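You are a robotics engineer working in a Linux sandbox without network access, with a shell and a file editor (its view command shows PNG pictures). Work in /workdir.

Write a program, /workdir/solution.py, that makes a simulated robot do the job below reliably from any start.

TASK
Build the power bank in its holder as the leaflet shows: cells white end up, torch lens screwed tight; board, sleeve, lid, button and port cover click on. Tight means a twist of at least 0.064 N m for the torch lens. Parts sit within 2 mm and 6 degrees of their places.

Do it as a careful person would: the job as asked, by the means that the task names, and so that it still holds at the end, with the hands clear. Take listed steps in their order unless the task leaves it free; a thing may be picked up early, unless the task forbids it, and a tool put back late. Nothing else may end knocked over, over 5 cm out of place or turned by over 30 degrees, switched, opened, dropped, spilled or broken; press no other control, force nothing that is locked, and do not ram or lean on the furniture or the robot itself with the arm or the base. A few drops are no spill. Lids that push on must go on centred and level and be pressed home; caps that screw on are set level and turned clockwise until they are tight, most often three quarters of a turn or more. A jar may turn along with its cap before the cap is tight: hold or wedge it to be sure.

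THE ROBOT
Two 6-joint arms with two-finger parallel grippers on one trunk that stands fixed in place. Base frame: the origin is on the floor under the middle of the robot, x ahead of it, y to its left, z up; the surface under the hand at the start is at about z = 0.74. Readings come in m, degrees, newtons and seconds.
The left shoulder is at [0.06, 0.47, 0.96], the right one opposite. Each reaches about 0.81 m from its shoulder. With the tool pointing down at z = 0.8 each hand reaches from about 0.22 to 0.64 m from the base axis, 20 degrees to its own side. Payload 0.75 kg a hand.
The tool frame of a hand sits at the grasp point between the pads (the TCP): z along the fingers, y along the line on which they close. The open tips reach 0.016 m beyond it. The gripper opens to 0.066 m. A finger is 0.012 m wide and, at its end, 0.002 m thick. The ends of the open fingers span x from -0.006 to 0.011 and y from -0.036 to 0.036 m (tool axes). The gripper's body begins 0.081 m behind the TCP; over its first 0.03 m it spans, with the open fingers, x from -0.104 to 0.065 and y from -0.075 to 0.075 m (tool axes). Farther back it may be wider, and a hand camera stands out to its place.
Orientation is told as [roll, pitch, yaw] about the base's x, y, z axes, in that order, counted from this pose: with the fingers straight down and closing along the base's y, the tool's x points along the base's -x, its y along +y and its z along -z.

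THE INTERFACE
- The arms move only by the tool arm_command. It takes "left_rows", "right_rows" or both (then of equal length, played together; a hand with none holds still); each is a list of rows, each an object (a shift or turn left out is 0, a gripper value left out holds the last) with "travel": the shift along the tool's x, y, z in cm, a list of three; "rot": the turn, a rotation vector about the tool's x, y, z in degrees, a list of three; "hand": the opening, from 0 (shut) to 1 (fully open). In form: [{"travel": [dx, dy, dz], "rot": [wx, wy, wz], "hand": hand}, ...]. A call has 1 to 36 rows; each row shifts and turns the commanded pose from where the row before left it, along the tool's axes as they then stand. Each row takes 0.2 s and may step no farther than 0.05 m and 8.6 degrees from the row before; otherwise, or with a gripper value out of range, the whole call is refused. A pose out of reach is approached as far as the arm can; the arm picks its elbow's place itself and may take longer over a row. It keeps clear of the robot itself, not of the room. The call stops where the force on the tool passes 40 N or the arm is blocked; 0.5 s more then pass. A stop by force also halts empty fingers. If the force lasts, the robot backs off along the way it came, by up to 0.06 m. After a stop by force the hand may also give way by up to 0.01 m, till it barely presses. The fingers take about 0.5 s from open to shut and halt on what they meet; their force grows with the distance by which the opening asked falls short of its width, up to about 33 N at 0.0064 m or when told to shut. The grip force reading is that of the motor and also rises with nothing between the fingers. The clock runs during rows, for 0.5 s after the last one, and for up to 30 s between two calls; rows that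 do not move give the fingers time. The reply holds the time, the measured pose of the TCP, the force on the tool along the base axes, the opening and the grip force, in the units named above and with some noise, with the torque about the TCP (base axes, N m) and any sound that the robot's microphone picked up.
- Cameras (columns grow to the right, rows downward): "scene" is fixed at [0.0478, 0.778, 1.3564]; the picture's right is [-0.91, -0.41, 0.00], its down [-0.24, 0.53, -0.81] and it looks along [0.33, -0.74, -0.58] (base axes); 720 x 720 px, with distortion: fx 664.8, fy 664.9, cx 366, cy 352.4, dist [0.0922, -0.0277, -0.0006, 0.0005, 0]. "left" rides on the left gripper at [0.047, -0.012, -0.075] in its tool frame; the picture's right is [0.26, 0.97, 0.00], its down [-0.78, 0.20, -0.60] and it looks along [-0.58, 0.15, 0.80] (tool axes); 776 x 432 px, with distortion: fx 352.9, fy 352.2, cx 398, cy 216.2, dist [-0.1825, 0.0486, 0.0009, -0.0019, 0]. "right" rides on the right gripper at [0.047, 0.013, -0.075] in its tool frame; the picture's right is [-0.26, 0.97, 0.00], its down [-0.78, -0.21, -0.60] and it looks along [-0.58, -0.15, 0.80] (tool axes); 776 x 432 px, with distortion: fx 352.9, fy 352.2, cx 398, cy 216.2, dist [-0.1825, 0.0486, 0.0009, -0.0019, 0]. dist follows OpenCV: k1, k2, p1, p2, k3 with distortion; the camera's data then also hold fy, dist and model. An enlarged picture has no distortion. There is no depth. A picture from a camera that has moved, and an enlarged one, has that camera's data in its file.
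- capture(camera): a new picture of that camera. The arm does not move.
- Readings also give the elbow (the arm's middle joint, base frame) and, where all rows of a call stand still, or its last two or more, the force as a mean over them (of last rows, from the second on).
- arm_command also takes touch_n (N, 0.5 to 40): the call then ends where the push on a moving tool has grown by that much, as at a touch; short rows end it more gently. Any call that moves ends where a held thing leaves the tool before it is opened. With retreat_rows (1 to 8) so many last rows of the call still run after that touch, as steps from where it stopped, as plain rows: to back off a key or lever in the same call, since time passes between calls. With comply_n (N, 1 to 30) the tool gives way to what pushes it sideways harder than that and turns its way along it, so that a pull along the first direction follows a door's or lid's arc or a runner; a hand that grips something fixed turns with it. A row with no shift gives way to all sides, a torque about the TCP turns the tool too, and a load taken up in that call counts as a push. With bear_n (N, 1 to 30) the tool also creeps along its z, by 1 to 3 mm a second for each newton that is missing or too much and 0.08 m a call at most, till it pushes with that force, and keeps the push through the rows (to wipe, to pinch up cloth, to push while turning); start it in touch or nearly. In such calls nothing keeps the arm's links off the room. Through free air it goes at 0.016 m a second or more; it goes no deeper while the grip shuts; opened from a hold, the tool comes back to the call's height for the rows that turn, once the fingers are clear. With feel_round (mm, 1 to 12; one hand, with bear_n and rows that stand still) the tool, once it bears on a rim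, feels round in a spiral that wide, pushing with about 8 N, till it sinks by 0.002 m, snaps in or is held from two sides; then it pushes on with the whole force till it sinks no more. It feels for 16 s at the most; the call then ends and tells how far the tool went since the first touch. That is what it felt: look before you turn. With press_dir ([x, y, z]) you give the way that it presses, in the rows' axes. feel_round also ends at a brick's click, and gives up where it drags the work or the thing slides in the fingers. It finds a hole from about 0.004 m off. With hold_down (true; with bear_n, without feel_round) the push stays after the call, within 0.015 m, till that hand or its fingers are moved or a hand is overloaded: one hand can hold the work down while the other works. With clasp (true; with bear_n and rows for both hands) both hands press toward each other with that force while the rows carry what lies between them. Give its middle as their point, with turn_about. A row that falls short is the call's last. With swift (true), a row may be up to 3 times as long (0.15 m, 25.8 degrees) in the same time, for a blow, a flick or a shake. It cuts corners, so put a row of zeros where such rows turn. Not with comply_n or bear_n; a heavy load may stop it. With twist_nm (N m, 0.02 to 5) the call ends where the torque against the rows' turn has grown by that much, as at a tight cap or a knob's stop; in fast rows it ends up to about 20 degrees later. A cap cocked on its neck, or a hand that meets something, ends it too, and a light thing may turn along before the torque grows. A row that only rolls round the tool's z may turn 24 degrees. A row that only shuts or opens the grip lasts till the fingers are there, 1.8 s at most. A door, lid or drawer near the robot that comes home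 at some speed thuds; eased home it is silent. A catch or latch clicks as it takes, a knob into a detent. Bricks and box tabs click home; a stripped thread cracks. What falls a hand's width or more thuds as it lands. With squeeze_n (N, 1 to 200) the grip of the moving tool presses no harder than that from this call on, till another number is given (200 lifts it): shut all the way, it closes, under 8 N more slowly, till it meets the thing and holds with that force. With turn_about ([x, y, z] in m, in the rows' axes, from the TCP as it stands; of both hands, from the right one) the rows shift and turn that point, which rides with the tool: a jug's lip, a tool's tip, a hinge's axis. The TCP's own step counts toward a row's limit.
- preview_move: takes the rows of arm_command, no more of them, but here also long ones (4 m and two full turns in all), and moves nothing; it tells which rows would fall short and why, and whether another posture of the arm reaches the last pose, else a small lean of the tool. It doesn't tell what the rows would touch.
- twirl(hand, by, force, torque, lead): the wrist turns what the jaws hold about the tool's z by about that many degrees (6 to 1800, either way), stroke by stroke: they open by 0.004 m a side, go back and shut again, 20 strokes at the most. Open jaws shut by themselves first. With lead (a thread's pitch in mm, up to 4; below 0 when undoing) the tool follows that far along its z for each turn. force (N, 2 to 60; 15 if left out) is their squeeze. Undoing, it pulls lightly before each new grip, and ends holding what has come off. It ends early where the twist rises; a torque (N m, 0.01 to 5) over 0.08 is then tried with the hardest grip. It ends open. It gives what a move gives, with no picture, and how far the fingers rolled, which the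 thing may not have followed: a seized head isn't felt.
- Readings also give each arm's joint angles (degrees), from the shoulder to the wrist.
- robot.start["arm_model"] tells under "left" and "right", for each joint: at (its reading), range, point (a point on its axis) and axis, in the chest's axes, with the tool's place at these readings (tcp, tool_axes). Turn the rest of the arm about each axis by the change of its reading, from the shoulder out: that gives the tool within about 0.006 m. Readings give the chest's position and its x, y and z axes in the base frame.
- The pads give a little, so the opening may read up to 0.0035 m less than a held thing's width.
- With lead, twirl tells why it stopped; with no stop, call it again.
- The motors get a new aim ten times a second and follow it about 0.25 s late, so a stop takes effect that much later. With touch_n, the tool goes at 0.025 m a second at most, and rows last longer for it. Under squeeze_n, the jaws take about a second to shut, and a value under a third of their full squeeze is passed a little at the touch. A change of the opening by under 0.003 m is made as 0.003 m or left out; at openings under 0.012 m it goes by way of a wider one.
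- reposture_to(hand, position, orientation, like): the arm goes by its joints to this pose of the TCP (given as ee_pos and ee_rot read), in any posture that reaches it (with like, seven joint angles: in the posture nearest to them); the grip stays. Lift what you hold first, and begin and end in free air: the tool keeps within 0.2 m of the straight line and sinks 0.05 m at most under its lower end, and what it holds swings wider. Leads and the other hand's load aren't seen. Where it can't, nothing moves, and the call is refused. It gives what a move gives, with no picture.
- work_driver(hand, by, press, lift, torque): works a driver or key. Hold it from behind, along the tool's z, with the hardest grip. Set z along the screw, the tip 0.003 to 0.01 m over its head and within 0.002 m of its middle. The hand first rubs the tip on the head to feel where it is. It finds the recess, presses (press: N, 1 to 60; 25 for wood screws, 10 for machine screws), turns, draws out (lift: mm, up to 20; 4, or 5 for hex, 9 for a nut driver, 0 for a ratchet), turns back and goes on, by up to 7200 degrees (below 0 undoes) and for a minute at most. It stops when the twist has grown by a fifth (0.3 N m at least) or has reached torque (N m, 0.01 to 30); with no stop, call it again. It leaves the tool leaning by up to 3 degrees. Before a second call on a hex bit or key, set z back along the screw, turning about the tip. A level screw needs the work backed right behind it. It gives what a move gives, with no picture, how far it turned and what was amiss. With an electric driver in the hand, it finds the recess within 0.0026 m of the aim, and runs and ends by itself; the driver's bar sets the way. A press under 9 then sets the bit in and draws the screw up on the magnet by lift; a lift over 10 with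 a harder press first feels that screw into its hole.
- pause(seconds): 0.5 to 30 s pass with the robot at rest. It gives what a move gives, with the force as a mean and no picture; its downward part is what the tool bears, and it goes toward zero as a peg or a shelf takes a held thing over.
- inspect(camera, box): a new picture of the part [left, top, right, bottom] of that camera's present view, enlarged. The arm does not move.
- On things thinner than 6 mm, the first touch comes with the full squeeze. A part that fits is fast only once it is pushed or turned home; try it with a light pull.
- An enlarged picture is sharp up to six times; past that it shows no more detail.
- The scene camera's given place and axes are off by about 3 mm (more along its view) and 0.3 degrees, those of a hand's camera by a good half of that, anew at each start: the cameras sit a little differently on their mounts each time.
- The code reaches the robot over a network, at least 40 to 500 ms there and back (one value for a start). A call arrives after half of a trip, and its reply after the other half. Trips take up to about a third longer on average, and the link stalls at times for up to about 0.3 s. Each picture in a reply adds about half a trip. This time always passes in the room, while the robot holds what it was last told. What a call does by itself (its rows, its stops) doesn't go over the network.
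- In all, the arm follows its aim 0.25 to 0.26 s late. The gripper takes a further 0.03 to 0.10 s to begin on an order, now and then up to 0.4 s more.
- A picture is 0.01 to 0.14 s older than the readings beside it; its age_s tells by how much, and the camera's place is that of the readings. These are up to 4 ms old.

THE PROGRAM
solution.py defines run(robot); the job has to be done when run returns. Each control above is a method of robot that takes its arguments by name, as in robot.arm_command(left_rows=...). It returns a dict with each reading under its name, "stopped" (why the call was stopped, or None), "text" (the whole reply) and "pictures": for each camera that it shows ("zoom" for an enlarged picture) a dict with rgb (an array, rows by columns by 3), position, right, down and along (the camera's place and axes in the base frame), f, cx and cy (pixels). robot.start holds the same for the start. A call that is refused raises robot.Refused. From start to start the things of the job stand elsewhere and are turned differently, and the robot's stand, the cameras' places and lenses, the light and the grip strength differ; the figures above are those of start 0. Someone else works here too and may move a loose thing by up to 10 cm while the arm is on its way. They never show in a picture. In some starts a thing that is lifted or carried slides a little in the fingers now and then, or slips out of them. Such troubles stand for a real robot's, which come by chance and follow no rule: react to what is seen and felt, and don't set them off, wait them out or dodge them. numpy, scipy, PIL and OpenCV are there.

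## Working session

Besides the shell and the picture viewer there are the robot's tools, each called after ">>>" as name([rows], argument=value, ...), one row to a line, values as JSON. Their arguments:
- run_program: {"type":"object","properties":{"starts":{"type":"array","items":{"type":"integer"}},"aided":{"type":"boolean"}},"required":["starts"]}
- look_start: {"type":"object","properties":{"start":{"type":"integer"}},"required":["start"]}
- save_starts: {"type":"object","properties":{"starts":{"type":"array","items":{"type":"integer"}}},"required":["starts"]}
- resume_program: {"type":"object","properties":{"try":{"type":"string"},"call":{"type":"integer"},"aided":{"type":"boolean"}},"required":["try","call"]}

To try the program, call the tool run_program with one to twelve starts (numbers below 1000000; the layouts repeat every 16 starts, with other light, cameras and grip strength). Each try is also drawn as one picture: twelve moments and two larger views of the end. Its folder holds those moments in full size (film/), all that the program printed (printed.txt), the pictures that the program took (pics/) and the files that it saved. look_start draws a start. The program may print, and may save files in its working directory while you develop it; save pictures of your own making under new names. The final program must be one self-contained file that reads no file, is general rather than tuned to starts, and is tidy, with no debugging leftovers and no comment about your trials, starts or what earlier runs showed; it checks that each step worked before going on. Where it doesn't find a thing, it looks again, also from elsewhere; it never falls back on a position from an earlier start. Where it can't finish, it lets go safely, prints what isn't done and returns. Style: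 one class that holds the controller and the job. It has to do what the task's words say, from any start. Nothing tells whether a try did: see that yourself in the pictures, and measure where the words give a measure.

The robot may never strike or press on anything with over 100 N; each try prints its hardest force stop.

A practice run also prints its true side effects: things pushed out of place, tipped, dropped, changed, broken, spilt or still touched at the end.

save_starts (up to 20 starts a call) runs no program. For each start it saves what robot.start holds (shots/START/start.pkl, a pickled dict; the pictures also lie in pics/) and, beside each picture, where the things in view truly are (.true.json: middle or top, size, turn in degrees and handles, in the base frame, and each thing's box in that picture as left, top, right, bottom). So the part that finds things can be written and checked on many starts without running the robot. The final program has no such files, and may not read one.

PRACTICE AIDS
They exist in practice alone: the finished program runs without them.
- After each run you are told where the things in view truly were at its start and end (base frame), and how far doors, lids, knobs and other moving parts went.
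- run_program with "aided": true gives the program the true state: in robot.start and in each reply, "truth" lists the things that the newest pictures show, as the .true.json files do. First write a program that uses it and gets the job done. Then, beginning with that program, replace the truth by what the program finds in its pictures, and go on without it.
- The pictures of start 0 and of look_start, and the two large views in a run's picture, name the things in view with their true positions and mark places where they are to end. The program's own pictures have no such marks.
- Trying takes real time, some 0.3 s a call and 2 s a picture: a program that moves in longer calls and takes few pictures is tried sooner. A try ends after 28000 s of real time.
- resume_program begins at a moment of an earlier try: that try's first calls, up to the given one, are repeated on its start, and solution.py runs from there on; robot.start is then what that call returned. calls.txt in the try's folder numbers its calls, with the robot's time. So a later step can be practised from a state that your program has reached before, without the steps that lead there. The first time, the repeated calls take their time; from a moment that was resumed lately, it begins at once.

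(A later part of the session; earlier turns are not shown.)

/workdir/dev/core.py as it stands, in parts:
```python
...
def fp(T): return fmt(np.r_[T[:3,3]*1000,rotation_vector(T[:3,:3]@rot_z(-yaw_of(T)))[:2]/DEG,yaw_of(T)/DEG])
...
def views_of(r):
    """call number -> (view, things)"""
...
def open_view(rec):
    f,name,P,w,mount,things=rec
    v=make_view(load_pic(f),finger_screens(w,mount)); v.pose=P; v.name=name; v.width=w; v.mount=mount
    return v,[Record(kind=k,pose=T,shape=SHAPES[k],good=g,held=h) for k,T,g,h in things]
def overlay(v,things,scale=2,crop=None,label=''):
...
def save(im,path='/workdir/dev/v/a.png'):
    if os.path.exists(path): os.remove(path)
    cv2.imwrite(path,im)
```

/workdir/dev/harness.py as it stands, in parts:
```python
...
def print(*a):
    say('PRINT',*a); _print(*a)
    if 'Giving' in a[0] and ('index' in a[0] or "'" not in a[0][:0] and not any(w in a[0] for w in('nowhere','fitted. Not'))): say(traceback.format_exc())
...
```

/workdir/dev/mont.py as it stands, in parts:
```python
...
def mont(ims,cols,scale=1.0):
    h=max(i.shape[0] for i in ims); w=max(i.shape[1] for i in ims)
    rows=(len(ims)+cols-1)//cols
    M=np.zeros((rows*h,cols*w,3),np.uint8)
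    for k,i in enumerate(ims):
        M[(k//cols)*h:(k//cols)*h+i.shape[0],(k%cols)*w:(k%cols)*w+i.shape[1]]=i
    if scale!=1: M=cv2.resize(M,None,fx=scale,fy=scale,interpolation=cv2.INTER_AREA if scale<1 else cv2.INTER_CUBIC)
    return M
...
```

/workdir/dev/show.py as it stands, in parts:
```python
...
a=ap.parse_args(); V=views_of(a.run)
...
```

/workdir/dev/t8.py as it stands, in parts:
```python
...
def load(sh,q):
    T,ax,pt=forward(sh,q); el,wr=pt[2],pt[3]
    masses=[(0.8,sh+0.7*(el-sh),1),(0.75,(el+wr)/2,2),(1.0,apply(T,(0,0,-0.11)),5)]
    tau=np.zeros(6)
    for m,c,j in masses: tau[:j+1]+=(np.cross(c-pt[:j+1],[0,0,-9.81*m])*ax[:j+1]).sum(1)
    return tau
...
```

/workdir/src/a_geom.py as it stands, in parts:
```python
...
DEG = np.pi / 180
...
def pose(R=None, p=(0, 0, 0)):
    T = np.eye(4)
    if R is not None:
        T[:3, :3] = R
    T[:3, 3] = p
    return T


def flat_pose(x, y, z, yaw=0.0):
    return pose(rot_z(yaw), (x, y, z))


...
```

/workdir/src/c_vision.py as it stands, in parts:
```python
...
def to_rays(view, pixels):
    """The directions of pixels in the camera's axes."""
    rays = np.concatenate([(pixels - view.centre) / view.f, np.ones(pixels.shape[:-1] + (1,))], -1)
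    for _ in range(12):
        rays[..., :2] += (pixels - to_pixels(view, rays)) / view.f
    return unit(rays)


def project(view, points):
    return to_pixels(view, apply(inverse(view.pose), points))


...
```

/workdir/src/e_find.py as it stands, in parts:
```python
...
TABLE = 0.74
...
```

```bash
cd /workdir; for s in 96 97 98 99 101 102; do echo == $s; grep -E "TRUE|TROUBLE|NO FORCED|PLAN forced|FAILED|^   [a-z]|thud" runs/033_start$s/log.txt | grep -v '   push' | cut -c1-190; done
```

```text
== 96
TROUBLE cover the cover isn't where it should be
   ! 73 ['heard: thud']
88 169s TRUE natural lens 73 None guess [368.0 248.6 740.0 0.0 0.0 -22.4]
116 229s TRUE natural button 101 None guess [295.2 175.7 740.0 0.0 0.0 -13.7]
144 296s TRUE natural sleeve 128 ([0.325, -0.192, 0.766], -28.0, 90, [0.74, 0.791]) guess [373.5 -69.5 740.0 0.0 0.0 4.3]
   ! 157 ['heard: thud']
174 369s TRUE natural lid 157 None guess [355.5 -67.4 740.0 0.0 0.0 91.8]
204 437s TRUE natural deep 189 ([0.349, 0.107, 0.752], 102.0, 180, [0.74, 0.764]) guess [316.4 98.9 740.0 0.0 0.0 0.9]
== 97
   ! 64 ['heard: thud']
79 164s TRUE natural cover 64 None guess [369.4 152.2 740.0 0.0 0.0 125.6]
   ! 91 ['heard: thud']
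106 225s TRUE natural lens 91 None guess [350.1 114.5 740.0 0.0 0.0 -22.1]
136 294s TRUE natural button 120 None guess [409.0 97.9 740.0 0.0 0.0 -23.6]
   ! 151 ['heard: thud']
167 368s TRUE natural shallow 151 ([0.397, -0.35, 0.746], 36.0, 0, [0.74, 0.751]) guess [388.3 -343.5 740.0 0.0 0.0 42.2]
NO FORCED shallow
   ! 180 ['heard: thud']
195 441s TRUE natural red 180 ([0.401, -0.207, 0.745], -120.0, 0, [0.74, 0.75]) guess [397.0 -219.7 740.0 0.0 0.0 58.5]
NO FORCED red
   ! 210 ['heard: thud']
226 518s TRUE natural blue 210 ([0.375, -0.168, 0.743], -121.0, 2, [0.74, 0.746]) guess [375.6 -178.3 740.0 0.0 0.0 58.2]
NO FORCED blue
== 98
   ! 66 ['heard: thud, thud']
81 161s TRUE natural cover 66 None guess [437.2 180.9 740.0 0.0 0.0 45.4]
   ! 95 ['heard: thud']
110 222s TRUE natural lens 95 None guess [304.4 217.2 740.0 0.0 0.0 0.7]
   ! 122 ['heard: thud']
137 278s TRUE natural button 122 None guess [284.7 134.5 740.0 0.0 0.0 19.0]
166 348s TRUE natural sleeve 150 ([0.318, -0.282, 0.772], -107.0, 80, [0.74, 0.805]) guess [379.1 -311.3 740.0 0.0 0.0 99.7]
   ! 180 ['heard: thud']
195 415s TRUE natural lid 180 None guess [437.3 -242.0 740.0 0.0 0.0 131.3]
   ! 210 ['heard: thud']
225 484s TRUE natural deep 210 ([0.299, 0.052, 0.752], -43.0, 0, [0.74, 0.764]) guess [295.8 45.0 740.0 0.0 0.0 141.6]
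225 484s PLAN forced deep right 48.0 [399.2 -311.6 810.5] axis [ 0.81 -0.47 -0.36]
   the deep isn't where it should be
277 597s TRUE forced deep 261 ([0.247, 0.067, 0.752], -45.0, 0, [0.74, 0.764]) guess [408.9 -317.2 740.0 0.0 0.0 150.0]
== 99
   ! 64 ['heard: thud']
79 166s TRUE natural cover 64 None guess [300.2 6.8 740.0 0.0 0.0 150.1]
   ! 92 ['heard: thud']
107 229s TRUE natural lens 92 None guess [351.7 203.5 740.0 0.0 0.0 -9.0]
   ! 122 ['heard: thud']
137 305s TRUE natural button 122 None guess [293.5 -204.5 740.0 0.0 0.0 -21.4]
162 368s TRUE natural sleeve 147 ([0.413, -0.303, 0.766], -93.0, 90, [0.74, 0.791]) guess [468.0 -291.5 740.0 0.0 0.0 104.4]
189 436s TRUE natural lid 174 None guess [367.7 -113.0 740.0 0.0 0.0 23.6]
   ! 204 ['heard: thud']
219 508s TRUE natural deep 204 ([0.325, 0.099, 0.752], -178.0, 0, [0.74, 0.764]) guess [313.3 84.7 740.0 0.0 0.0 2.6]
219 508s PLAN forced deep left 48.0 [290.8 196.7 810.5] axis [ 0.   -0.93 -0.36]
TROUBLE deep the fingers don't get round the deep
== 101
79 143s TRUE natural cover 64 None guess [362.5 104.4 740.0 0.0 0.0 14.4]
   ! 93 ['heard: thud']
108 200s TRUE natural lens 93 None guess [368.3 136.6 740.0 0.0 0.0 -36.5]
   ! 120 ['heard: thud']
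135 255s TRUE natural button 120 None guess [362.3 97.7 740.0 0.0 0.0 -23.1]
   ! 149 ['heard: thud']
164 318s TRUE natural shallow 149 ([0.369, -0.263, 0.746], -160.0, 0, [0.74, 0.751]) guess [365.6 -269.9 740.0 0.0 0.0 16.1]
NO FORCED shallow
192 379s TRUE natural red 176 ([0.38, -0.193, 0.745], 3.0, 0, [0.74, 0.75]) guess [391.3 -244.4 740.0 0.0 0.0 171.9]
192 379s PLAN forced red right 48.0 [371.8 -195.9 802.3] axis [-0.47  0.81 -0.36]
   the red isn't where it should be
234 455s TRUE forced red 219 ([0.365, -0.171, 0.745], 106.0, 180, [0.74, 0.75]) guess [369.5 -191.8 740.0 0.0 0.0 -60.0]
267 532s TRUE natural board 250 ([0.372, 0.099, 0.749], 63.0, 20, [0.736, 0.762]) guess [390.8 84.3 740.0 0.0 0.0 37.8]
301 602s TRUE natural blue 286 ([0.38, -0.027, 0.752], -94.0, 0, [0.751, 0.753]) guess [361.1 -223.8 740.0 0.0 0.0 42.1]
== 102
80 151s TRUE natural cover 65 None guess [333.5 76.0 740.0 0.0 0.0 155.0]
   ! 92 ['heard: thud']
107 206s TRUE natural lens 92 None guess [307.7 134.0 740.0 0.0 0.0 -9.2]
   ! 120 ['heard: thud']
135 264s TRUE natural button 120 None guess [329.7 147.2 740.0 0.0 0.0 -0.0]
   ! 149 ['heard: thud']
164 328s TRUE natural shallow 149 ([0.319, -0.31, 0.746], 76.0, 0, [0.74, 0.751]) guess [312.3 -322.0 740.0 0.0 0.0 76.8]
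164 328s PLAN forced shallow right 48.0 [299.1 -344.6 805.9] axis [ 0.    0.93 -0.36]
   the shallow isn't where it should be
210 414s TRUE forced shallow 195 ([0.305, -0.296, 0.746], 1.0, 0, [0.74, 0.751]) guess [299.1 -339.5 740.0 0.0 0.0 -90.0]
   ! 222 ['heard: thud']
239 480s TRUE natural red 222 ([0.385, -0.153, 0.748], -147.0, 4, [0.74, 0.756]) guess [361.9 -145.7 740.0 0.0 0.0 41.0]
NO FORCED red
267 545s TRUE natural board 252 ([0.393, -0.126, 0.756], 31.0, 22, [0.742, 0.77]) guess [380.5 -128.2 740.0 0.0 0.0 36.1]
   ! 279 ['heard: thud']
295 608s TRUE natural blue 279 ([0.401, -0.231, 0.741], -145.0, 0, [0.74, 0.742]) guess [402.8 -252.2 740.0 0.0 0.0 30.2]
NO FORCED blue
```

```bash
cd /workdir; cat > dev/k33.py <<'E'
import pickle,sys
f=open(sys.argv[1]+'/tape.pkl','rb')
want=set(map(int,sys.argv[2:]))
while True:
    try: n,name,kw,r=pickle.load(f)
    except EOFError: break
    if n in want:
        t=r.get('truth'); print(n,name,type(t), t and len(t)); 
        if t: print([ (x['name'],x['centre'],x['tilt']) for x in (t['things'] if isinstance(t,dict) else t)])
E
python3 dev/k33.py runs/033_start98 0 70 71 72 73 74 75 76 77 78 79 80 81 | cut -c1-900; cat dev/show.py; cat dev/core.py
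```

```text
0 start <class 'list'> 16
[('blue contact plate', [0.3, -0.075, 0.752], 0), ('deep cell frame', [0.345, 0.075, 0.752], 0), ('round cell', [0.441, 0.39, 0.776], 0), ('round cell', [0.443, 0.354, 0.776], 0), ('round cell', [0.445, 0.318, 0.776], 0), ('round cell', [0.447, 0.282, 0.776], 0), ('round cell', [0.499, 0.211, 0.772], 0), ('round cell', [0.278, 0.304, 0.772], 0), ('round cell', [0.405, 0.352, 0.776], 0), ('round cell', [0.407, 0.316, 0.776], 0), ('round cell', [0.409, 0.28, 0.776], 0), ('round cell', [0.359, 0.185, 0.772], 0), ('shallow cell frame', [0.337, -0.236, 0.746], 0), ('red contact plate', [0.388, -0.075, 0.756], 0), ('charger board', [0.486, -0.133, 0.752], 6), ('power bank sleeve', [0.552, -0.269, 0.781], 0)]
70 reposture_to <class 'list'> 16
[('blue contact plate', [0.3, -0.075, 0.752], 0), ('deep cell frame', [0.345, 0.075, 0.752], 0), ('round cell', [0.441, 0.39, 0.776], 0), ('round cell', [0.443, 0.354, 0.776], 0), ('round cell', [0.445, 0.318, 0.776], 0), ('round cell', [0.447, 0.282, 0.776], 0), ('round cell', [0.499, 0.211, 0.772], 0), ('round cell', [0.278, 0.304, 0.772], 0), ('round cell', [0.405, 0.352, 0.776], 0), ('round cell', [0.407, 0.316, 0.776], 0), ('round cell', [0.409, 0.28, 0.776], 0), ('round cell', [0.359, 0.185, 0.772], 0), ('shallow cell frame', [0.337, -0.236, 0.746], 0), ('red contact plate', [0.388, -0.075, 0.756], 0), ('charger board', [0.486, -0.133, 0.752], 6), ('power bank sleeve', [0.552, -0.269, 0.781], 0)]
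71 arm_command <class 'list'> 16
[('blue contact plate', [0.3, -0.075, 0.752], 0), ('deep cell frame', [0.345, 0.075, 0.752], 0), ('round cell', [0.441, 0.39, 0.776], 0), ('round cell', [0.443, 0.354, 0.776], 0), ('round cell', [0.445, 0.318, 0.776], 0), ('round cell', [0.447, 0.282, 0.776], 0), ('round cell', [0.499, 0.211, 0.772], 0), ('round cell', [0.278, 0.304, 0.772], 0), ('round cell', [0.405, 0.352, 0.776], 0), ('round cell', [0.407, 0.316, 0.776], 0), ('round cell', [0.409, 0.28, 0.776], 0), ('round cell', [0.359, 0.185, 0.772], 0), ('shallow cell frame', [0.337, -0.236, 0.746], 0), ('red contact plate', [0.388, -0.075, 0.756], 0), ('charger board', [0.486, -0.133, 0.752], 6), ('power bank sleeve', [0.552, -0.269, 0.781], 0)]
72 capture <class 'list'> 16
[('blue contact plate', [0.3, -0.075, 0.752], 0), ('deep cell frame', [0.345, 0.075, 0.752], 0), ('round cell', [0.441, 0.39, 0.776], 0), ('round cell', [0.443, 0.354, 0.776], 0), ('round cell', [0.445, 0.318, 0.776], 0), ('round cell', [0.447, 0.282, 0.776], 0), ('round cell', [0.499, 0.211, 0.772], 0), ('round cell', [0.278, 0.304, 0.772], 0), ('round cell', [0.405, 0.352, 0.776], 0), ('round cell', [0.407, 0.316, 0.776], 0), ('round cell', [0.409, 0.28, 0.776], 0), ('round cell', [0.359, 0.185, 0.772], 0), ('shallow cell frame', [0.337, -0.236, 0.746], 0), ('red contact plate', [0.388, -0.075, 0.756], 0), ('charger board', [0.486, -0.133, 0.752], 6), ('power bank sleeve', [0.552, -0.269, 0.781], 0)]
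73 reposture_to <class 'list'> 16
[('blue contact plate', [0.3, -0.075, 0.752], 0), ('deep cell frame', [0.345, 0.075, 0.752], 0), ('round cell', [0.441, 0.39, 0.776], 0), ('round cell', [0.443, 0.354, 0.776], 0), ('round cell', [0.445, 0.318, 0.776], 0), ('round cell', [0.447, 0.282, 0.776], 0), ('round cell', [0.499, 0.211, 0.772], 0), ('round cell', [0.278, 0.304, 0.772], 0), ('round cell', [0.405, 0.352, 0.776], 0), ('round cell', [0.407, 0.316, 0.776], 0), ('round cell', [0.409, 0.28, 0.776], 0), ('round cell', [0.359, 0.185, 0.772], 0), ('shallow cell frame', [0.337, -0.236, 0.746], 0), ('red contact plate', [0.388, -0.075, 0.756], 0), ('charger board', [0.486, -0.133, 0.752], 6), ('power bank sleeve', [0.552, -0.269, 0.781], 0)]
74 arm_command <class 'list'> 16
[('blue contact plate', [0.3, -0.075, 0.752], 0), ('deep cell frame', [0.345, 0.075, 0.752], 0), ('round cell', [0.441, 0.39, 0.776], 0), ('round cell', [0.443, 0.354, 0.776], 0), ('round cell', [0.445, 0.318, 0.776], 0), ('round cell', [0.447, 0.282, 0.776], 0), ('round cell', [0.499, 0.211, 0.772], 0), ('round cell', [0.278, 0.304, 0.772], 0), ('round cell', [0.405, 0.352, 0.776], 0), ('round cell', [0.407, 0.316, 0.776], 0), ('round cell', [0.409, 0.28, 0.776], 0), ('round cell', [0.359, 0.185, 0.772], 0), ('shallow cell frame', [0.337, -0.236, 0.746], 0), ('red contact plate', [0.388, -0.075, 0.756], 0), ('charger board', [0.486, -0.133, 0.752], 6), ('power bank sleeve', [0.552, -0.269, 0.781], 0)]
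75 capture <class 'list'> 16
[('blue contact plate', [0.3, -0.075, 0.752], 0), ('deep cell frame', [0.345, 0.075, 0.752], 0), ('round cell', [0.441, 0.39, 0.776], 0), ('round cell', [0.443, 0.354, 0.776], 0), ('round cell', [0.445, 0.318, 0.776], 0), ('round cell', [0.447, 0.282, 0.776], 0), ('round cell', [0.499, 0.211, 0.772], 0), ('round cell', [0.278, 0.304, 0.772], 0), ('round cell', [0.405, 0.352, 0.776], 0), ('round cell', [0.407, 0.316, 0.776], 0), ('round cell', [0.409, 0.28, 0.776], 0), ('round cell', [0.359, 0.185, 0.772], 0), ('shallow cell frame', [0.337, -0.236, 0.746], 0), ('red contact plate', [0.388, -0.075, 0.756], 0), ('charger board', [0.486, -0.133, 0.752], 6), ('power bank sleeve', [0.552, -0.269, 0.781], 0)]
76 reposture_to <class 'list'> 16
[('blue contact plate', [0.3, -0.075, 0.752], 0), ('deep cell frame', [0.345, 0.075, 0.752], 0), ('round cell', [0.441, 0.39, 0.776], 0), ('round cell', [0.443, 0.354, 0.776], 0), ('round cell', [0.445, 0.318, 0.776], 0), ('round cell', [0.447, 0.282, 0.776], 0), ('round cell', [0.499, 0.211, 0.772], 0), ('round cell', [0.278, 0.304, 0.772], 0), ('round cell', [0.405, 0.352, 0.776], 0), ('round cell', [0.407, 0.316, 0.776], 0), ('round cell', [0.409, 0.28, 0.776], 0), ('round cell', [0.359, 0.185, 0.772], 0), ('shallow cell frame', [0.337, -0.236, 0.746], 0), ('red contact plate', [0.388, -0.075, 0.756], 0), ('charger board', [0.486, -0.133, 0.752], 6), ('power bank sleeve', [0.552, -0.269, 0.781], 0)]
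77 arm_command <class 'list'> 16
[('blue contact plate', [0.3, -0.075, 0.752], 0), ('deep cell frame', [0.345, 0.075, 0.752], 0), ('round cell', [0.441, 0.39, 0.776], 0), ('round cell', [0.443, 0.354, 0.776], 0), ('round cell', [0.445, 0.318, 0.776], 0), ('round cell', [0.447, 0.282, 0.776], 0), ('round cell', [0.499, 0.211, 0.772], 0), ('round cell', [0.278, 0.304, 0.772], 0), ('round cell', [0.405, 0.352, 0.776], 0), ('round cell', [0.407, 0.316, 0.776], 0), ('round cell', [0.409, 0.28, 0.776], 0), ('round cell', [0.359, 0.185, 0.772], 0), ('shallow cell frame', [0.337, -0.236, 0.746], 0), ('red contact plate', [0.388, -0.075, 0.756], 0), ('charger board', [0.486, -0.133, 0.752], 6), ('power bank sleeve', [0.552, -0.269, 0.781], 0)]
78 capture <class 'list'> 16
[('blue contact plate', [0.3, -0.075, 0.752], 0), ('deep cell frame', [0.345, 0.075, 0.752], 0), ('round cell', [0.441, 0.39, 0.776], 0), ('round cell', [0.443, 0.354, 0.776], 0), ('round cell', [0.445, 0.318, 0.776], 0), ('round cell', [0.447, 0.282, 0.776], 0), ('round cell', [0.499, 0.211, 0.772], 0), ('round cell', [0.278, 0.304, 0.772], 0), ('round cell', [0.405, 0.352, 0.776], 0), ('round cell', [0.407, 0.316, 0.776], 0), ('round cell', [0.409, 0.28, 0.776], 0), ('round cell', [0.359, 0.185, 0.772], 0), ('shallow cell frame', [0.337, -0.236, 0.746], 0), ('red contact plate', [0.388, -0.075, 0.756], 0), ('charger board', [0.486, -0.133, 0.752], 6), ('power bank sleeve', [0.552, -0.269, 0.781], 0)]
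79 reposture_to <class 'list'> 16
[('blue contact plate', [0.3, -0.075, 0.752], 0), ('deep cell frame', [0.345, 0.075, 0.752], 0), ('round cell', [0.441, 0.39, 0.776], 0), ('round cell', [0.443, 0.354, 0.776], 0), ('round cell', [0.445, 0.318, 0.776], 0), ('round cell', [0.447, 0.282, 0.776], 0), ('round cell', [0.499, 0.211, 0.772], 0), ('round cell', [0.278, 0.304, 0.772], 0), ('round cell', [0.405, 0.352, 0.776], 0), ('round cell', [0.407, 0.316, 0.776], 0), ('round cell', [0.409, 0.28, 0.776], 0), ('round cell', [0.359, 0.185, 0.772], 0), ('shallow cell frame', [0.337, -0.236, 0.746], 0), ('red contact plate', [0.388, -0.075, 0.756], 0), ('charger board', [0.486, -0.133, 0.752], 6), ('power bank sleeve', [0.552, -0.269, 0.781], 0)]
80 arm_command <class 'list'> 16
[('blue contact plate', [0.3, -0.075, 0.752], 0), ('deep cell frame', [0.345, 0.075, 0.752], 0), ('round cell', [0.441, 0.39, 0.776], 0), ('round cell', [0.443, 0.354, 0.776], 0), ('round cell', [0.445, 0.318, 0.776], 0), ('round cell', [0.447, 0.282, 0.776], 0), ('round cell', [0.499, 0.211, 0.772], 0), ('round cell', [0.278, 0.304, 0.772], 0), ('round cell', [0.405, 0.352, 0.776], 0), ('round cell', [0.407, 0.316, 0.776], 0), ('round cell', [0.409, 0.28, 0.776], 0), ('round cell', [0.359, 0.185, 0.772], 0), ('shallow cell frame', [0.337, -0.236, 0.746], 0), ('red contact plate', [0.388, -0.075, 0.756], 0), ('charger board', [0.486, -0.133, 0.752], 6), ('power bank sleeve', [0.552, -0.269, 0.781], 0)]
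81 capture <class 'list'> 16
[('blue contact plate', [0.3, -0.075, 0.752], 0), ('deep cell frame', [0.345, 0.075, 0.752], 0), ('round cell', [0.441, 0.39, 0.776], 0), ('round cell', [0.443, 0.354, 0.776], 0), ('round cell', [0.445, 0.318, 0.776], 0), ('round cell', [0.447, 0.282, 0.776], 0), ('round cell', [0.499, 0.211, 0.772], 0), ('round cell', [0.278, 0.304, 0.772], 0), ('round cell', [0.405, 0.352, 0.776], 0), ('round cell', [0.407, 0.316, 0.776], 0), ('round cell', [0.409, 0.28, 0.776], 0), ('round cell', [0.359, 0.185, 0.772], 0), ('shallow cell frame', [0.337, -0.236, 0.746], 0), ('red contact plate', [0.388, -0.075, 0.756], 0), ('charger board', [0.486, -0.133, 0.752], 6), ('power bank sleeve', [0.552, -0.269, 0.781], 0)]
import sys; sys.path.insert(0,'/workdir/dev')
from core import *
import argparse
ap=argparse.ArgumentParser(); ap.add_argument('run'); ap.add_argument('n',nargs='*',type=int); ap.add_argument('-s',type=float,default=1); ap.add_argument('-c',type=int,nargs=4); ap.add_argument('-k',type=int,default=2); ap.add_argument('-p',action='store_true'); ap.add_argument('-o',default='a')
a=ap.parse_args(); V=views_of(a.run)
if not a.n: print(list(V)); sys.exit()
ims=[]
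for n in a.n:
    n=min(V,key=lambda m:abs(m-n)); v,th=open_view(V[n]); ims.append(overlay(v,[] if a.p else th,a.s,a.c,'%d %s'%(n,v.name)))
save(mont(ims,min(a.k,len(ims))),'/workdir/dev/v/%s.png'%a.o)
import glob,os,sys,json,pickle
for _f in ['src/a_geom.py','src/b_shapes.py','src/c_vision.py','src/d_parts.py']+sorted(glob.glob('/workdir/src/e_*.py')):
    _p=os.path.join('/workdir',_f); exec(compile(open(_p).read(),_p,'exec'))
open('/tmp/main_all.py','w').write(open('/workdir/src/f_main.py').read()+open('/workdir/src/g_job.py').read())
exec(compile(open('/tmp/main_all.py').read(),'/tmp/main_all.py','exec'))
sys.path.insert(0,'/workdir/dev')
from mont import mont
np.set_printoptions(suppress=True,precision=2,linewidth=200)
U6=np.r_[[1000]*3,[1/DEG]*3]
def fmt(v): return '['+' '.join('%.1f'%x for x in v)+']'
def fp(T): return fmt(np.r_[T[:3,3]*1000,rotation_vector(T[:3,:3]@rot_z(-yaw_of(T)))[:2]/DEG,yaw_of(T)/DEG])
def loadall(path):
    out=[]
    with open(path,'rb') as f:
        while True:
            try: out.append(pickle.load(f))
            except EOFError: return out
def rundir(r):
    c=sorted(glob.glob('/workdir/runs/%03d_*'%int(r))) if str(r).isdigit() else [r]
    return c[0]
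def load_pic(png):
    p=json.load(open(png[:-4]+'.json')); p['rgb']=cv2.imread(png)[:,:,::-1].copy(); return p
def views_of(r):
    """call number -> (view, things)"""
    d=rundir(r); tape=loadall(d+'/tape.pkl'); shots=[t for t in tape if t[1] in('capture','inspect')]
    pngs=[p for p in sorted(glob.glob(d+'/pics/*.png'),key=lambda p:int(os.path.basename(p).split('_')[0])) if not os.path.basename(p).startswith('000')]
    pngs=pngs[len(pngs)-len(shots):] if len(pngs)>=len(shots) else pngs
    file={t[0]:p for t,p in zip(shots,pngs)}
    out={}
    for n,name,P,w,mount,things in loadall(d+'/views.pkl'):
        if n in file: out[n]=(file[n],name,P,w,mount,things)
    return out
def open_view(rec):
    f,name,P,w,mount,things=rec
    v=make_view(load_pic(f),finger_screens(w,mount)); v.pose=P; v.name=name; v.width=w; v.mount=mount
    return v,[Record(kind=k,pose=T,shape=SHAPES[k],good=g,held=h) for k,T,g,h in things]
def overlay(v,things,scale=2,crop=None,label=''):
    im=np.clip(v.rgb,0,255).astype(np.uint8)[:,:,::-1]
    x0,y0,x1,y1=crop or (0,0,*v.size)
    im=cv2.resize(im[y0:y1,x0:x1],None,fx=scale,fy=scale,interpolation=cv2.INTER_CUBIC)
    for t in things:
        e=outline(v,changed(t,others=[s for o in things if o is not t for s in placed_solids(o)],green=[]))
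        if e is None: continue
        col=(0,255,255) if getattr(t,'good',True) else (255,0,255)
        for p in ((e.pixels-(x0,y0)+0.5)*scale-0.5): cv2.circle(im,(int(round(p[0])),int(round(p[1]))),0 if scale<1.5 else 1,col,-1)
    cv2.putText(im,label,(4,16),0,0.55,(0,255,0),1)
    return im
def save(im,path='/workdir/dev/v/a.png'):
    if os.path.exists(path): os.remove(path)
    cv2.imwrite(path,im)
```

```bash
cd /workdir; cat > dev/k34.py <<'E'
import sys,re; sys.path.insert(0,'/workdir/dev')
from core import *
def drops(runs):
    for d in runs:
        V=views_of(d); L=open(d+'/log.txt').read()
        for m in re.finditer(r'^(\d+) \d+s TRUE (\w+) (\w+) (\d+) (.*) guess \[(\S+) (\S+) \S+ \S+ \S+ (\S+)\]',L,re.M):
            n1,tag,kind,n0,tr,x,y,yaw=m.groups()
            yield d,kind,tag,int(n0),[n for n in V if int(n0)<n<=int(n1)],V,eval(tr),flat_pose(float(x)/1000,float(y)/1000,TABLE,float(yaw)*DEG)
if __name__=='__main__':
    ims=[]
    for d,kind,tag,n0,ns,V,tr,g in drops(sorted(glob.glob('runs/033_*'))):
        if kind in sys.argv[1].split():
            v,th=open_view(V[ns[int(sys.argv[2])]]); p=project(v,g[:3,3]).astype(int); r=int(sys.argv[3])
            x0=int(np.clip(p[0]-r,0,776-2*r)); y0=int(np.clip(p[1]-r*3//4,0,432-3*r//2))
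            ims.append(overlay(v,[],float(sys.argv[4]),(x0,y0,x0+2*r,y0+3*r//2),'%s %s %d'%(d[-3:],kind,ns[int(sys.argv[2])])))
    save(mont(ims,int(sys.argv[5])))
E
python3 dev/k34.py "cover lens button" 2 200 1 4
```

```text
(no output)
```

View /workdir/dev/v/a.png

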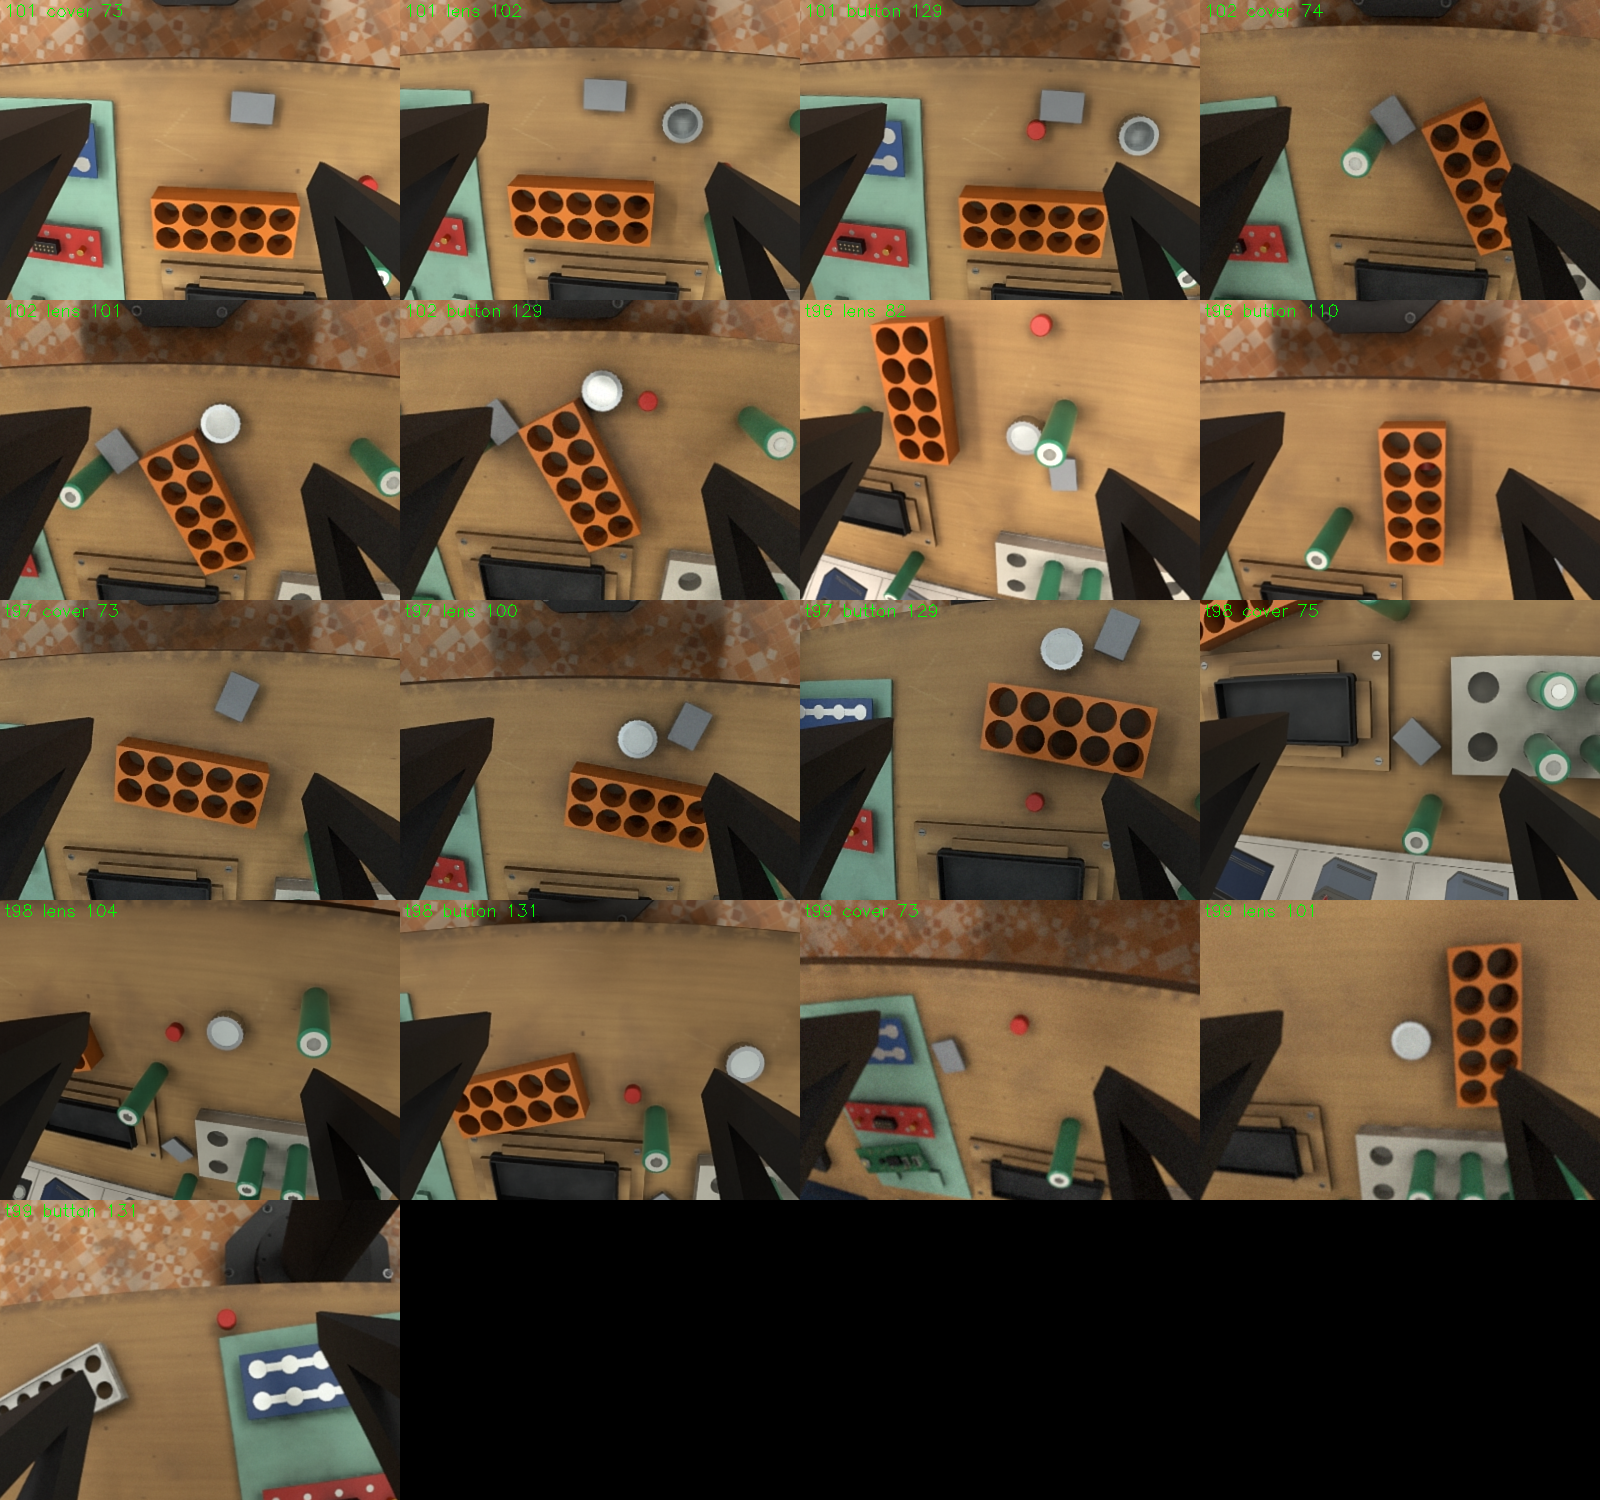

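```bash
cd /workdir; python3 dev/k34.py "sleeve lid deep board red" 2 240 0.8 4; grep -n -B12 -m1 "TROUBLE" runs/033_start96/log.txt | cut -c1-170
```

```text
1-50 60s SURVEY deep[349 187] blue[339 -62] red[427 -60] holder[477  96] shallow[ 321 -339] rack[518 339] sleeve[ 535 -290] lid[ 420 -222] board[514 -59] cell[356 295] ce
2-55 106s look l cover:68/1.00/2 
3-57 109s look l cover?:68/0.00/0 
4-59 111s look l cover?:68/0.00/0 
5:TROUBLE cover the cover isn't where it should be
```

View /workdir/dev/v/a.png

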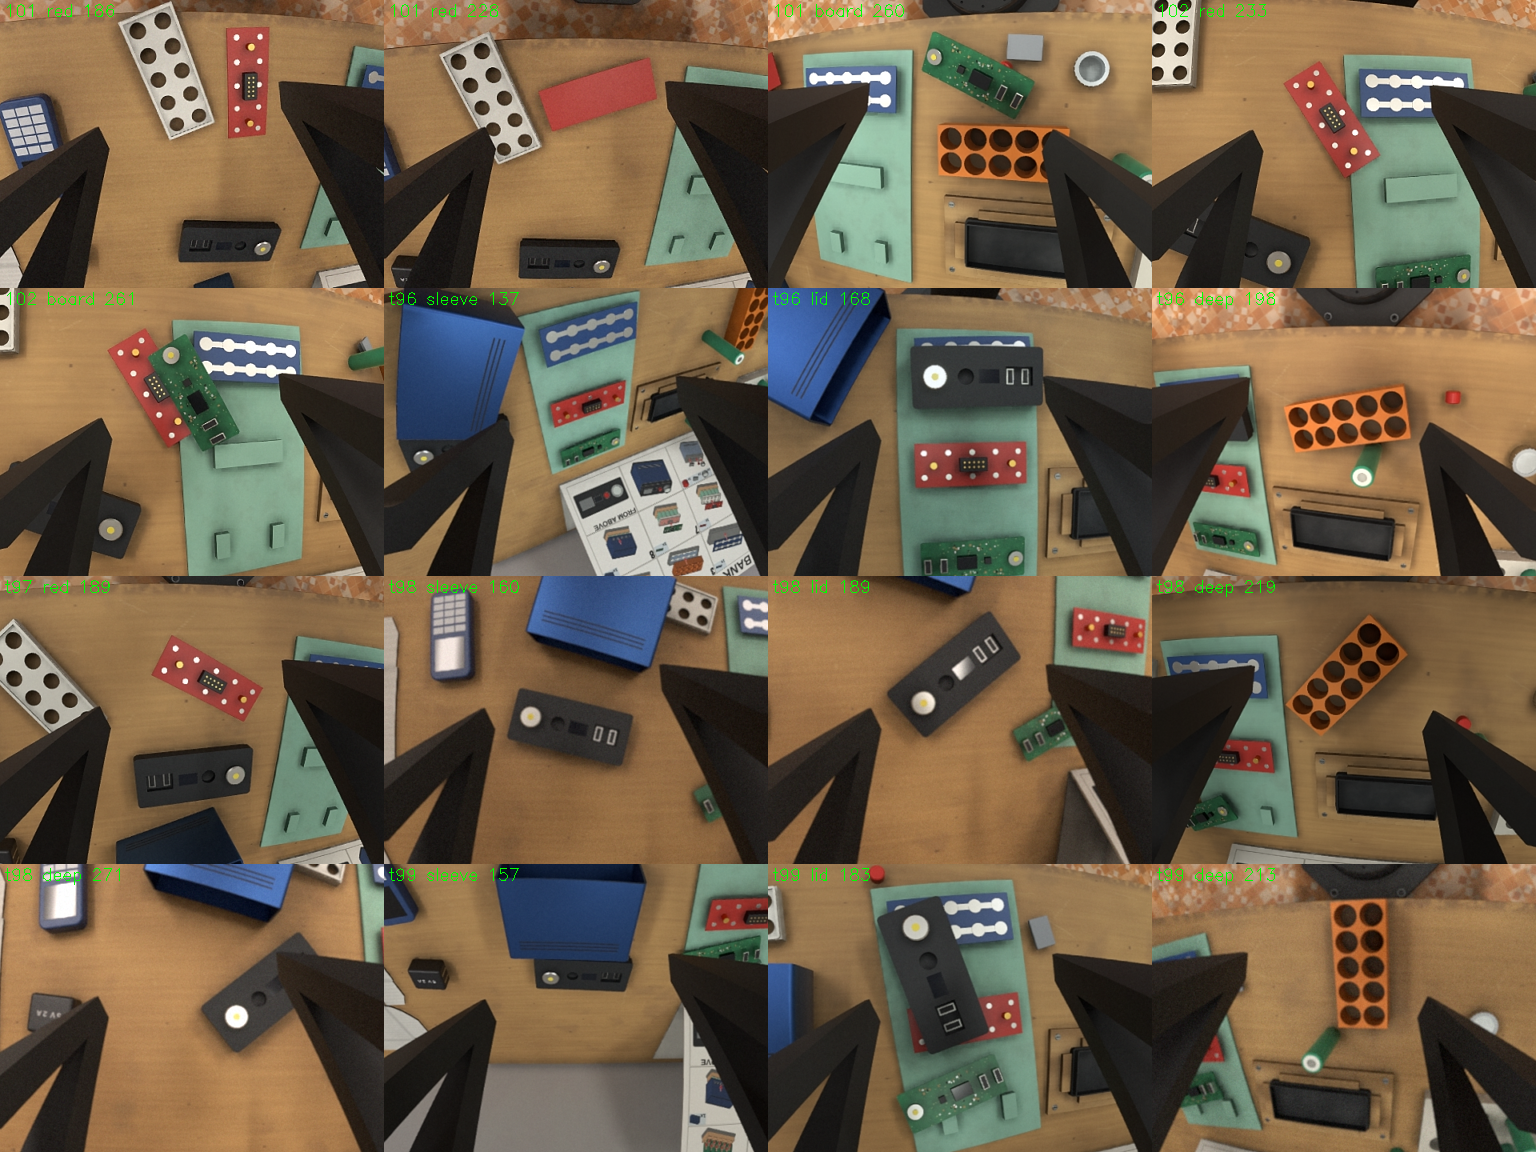

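```bash
cd /workdir; cat > dev/k35.py <<'E'
import sys; sys.path.insert(0,'/workdir/dev')
from core import *
def crops(d,ns,at,r=30,s=4):
    V=views_of(d); out=[]
    for n in ns:
        v,th=open_view(V[n]); p=project(v,np.array(at)).astype(int)
        x0=int(np.clip(p[0]-r,0,776-2*r)); y0=int(np.clip(p[1]-r,0,432-2*r))
        out.append(overlay(v,[],s,(x0,y0,x0+2*r,y0+2*r),'%s %d'%(d[-3:],n)))
    return out
def locate(d,n,px,z):
    v,_=open_view(views_of(d)[n]); ray=v.pose[:3,:3]@to_rays(v,np.array(px,float)); return v.pose[:3,3]+ray*(z-v.pose[2,3])/ray[2]
if __name__=='__main__':
    V=views_of('runs/032_start99'); print([(n,[fp(t[1]) for t in V[n][5] if t[0]=='cover']) for n in V if 755<n<800])
    print([n for n in views_of('runs/033_start101') if 90<n<140],[n for n in views_of('runs/033_start96') if 185<n<210])
E
python3 dev/k35.py; python3 dev/show.py runs/033_start101 102 -p -o b; python3 dev/show.py runs/033_start96 198 -p -o c; python3 - <<'E'
import cv2,numpy as np
cv2.imwrite('/workdir/dev/v/a.png',np.hstack([cv2.imread('/workdir/dev/v/%s.png'%k) for k in 'bc']))
E
```

```text
[(757, ['[316.6 114.6 775.0 0.7 -3.5 85.4]']), (763, []), (766, []), (769, []), (772, []), (775, []), (778, ['[313.9 121.2 736.6 -0.5 -0.4 157.1]']), (780, ['[314.0 121.1 736.8 -0.4 -0.2 157.1]']), (782, ['[313.9 121.1 737.1 -0.6 -0.5 157.1]']), (786, ['[313.6 120.4 772.6 -0.6 -1.7 156.4]']), (790, ['[469.4 28.5 857.1 -0.0 0.1 91.1]']), (792, ['[468.4 29.5 876.5 0.1 0.2 90.9]']), (796, ['[289.4 59.7 825.6 -0.1 -0.1 90.1]']), (798, ['[288.7 58.0 755.2 -0.2 0.2 89.8]'])]
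[92, 96, 99, 102, 105, 108, 111, 113, 115, 119, 123, 126, 129, 132, 135] [188, 192, 195, 198, 201, 204]
```

View /workdir/dev/v/a.png

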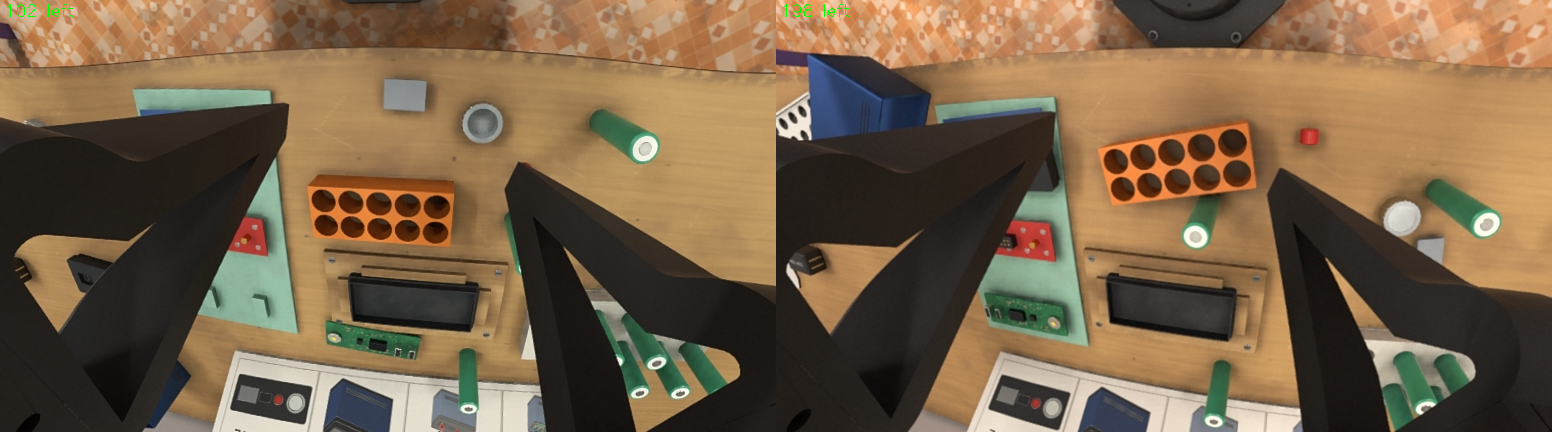

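```bash
cd /workdir; cat > /tmp/a.py <<'E'
import sys; sys.path.insert(0,'/workdir/dev')
from k35 import *
d='runs/033_start101'; L=locate(d,102,(482,123),0.752); print(L)
ims=crops(d,[96,99,102,105,108],L)
d='runs/033_start96'; B=locate(d,198,(533,136),0.7465); print(B)
ims+=crops(d,[192,195,198,201,204],B)
ims+=crops('runs/032_start99',[763,766,769,772,775],(0.3139,0.1212,0.745))
d='runs/033_start101'; C=locate(d,102,(405,94),0.748)
ims+=crops(d,[96,99,102,105,108],C)
save(mont(ims,5))
E
python3 /tmp/a.py
```

```text
[0.37 0.19 0.75]
[0.32 0.2  0.75]
```

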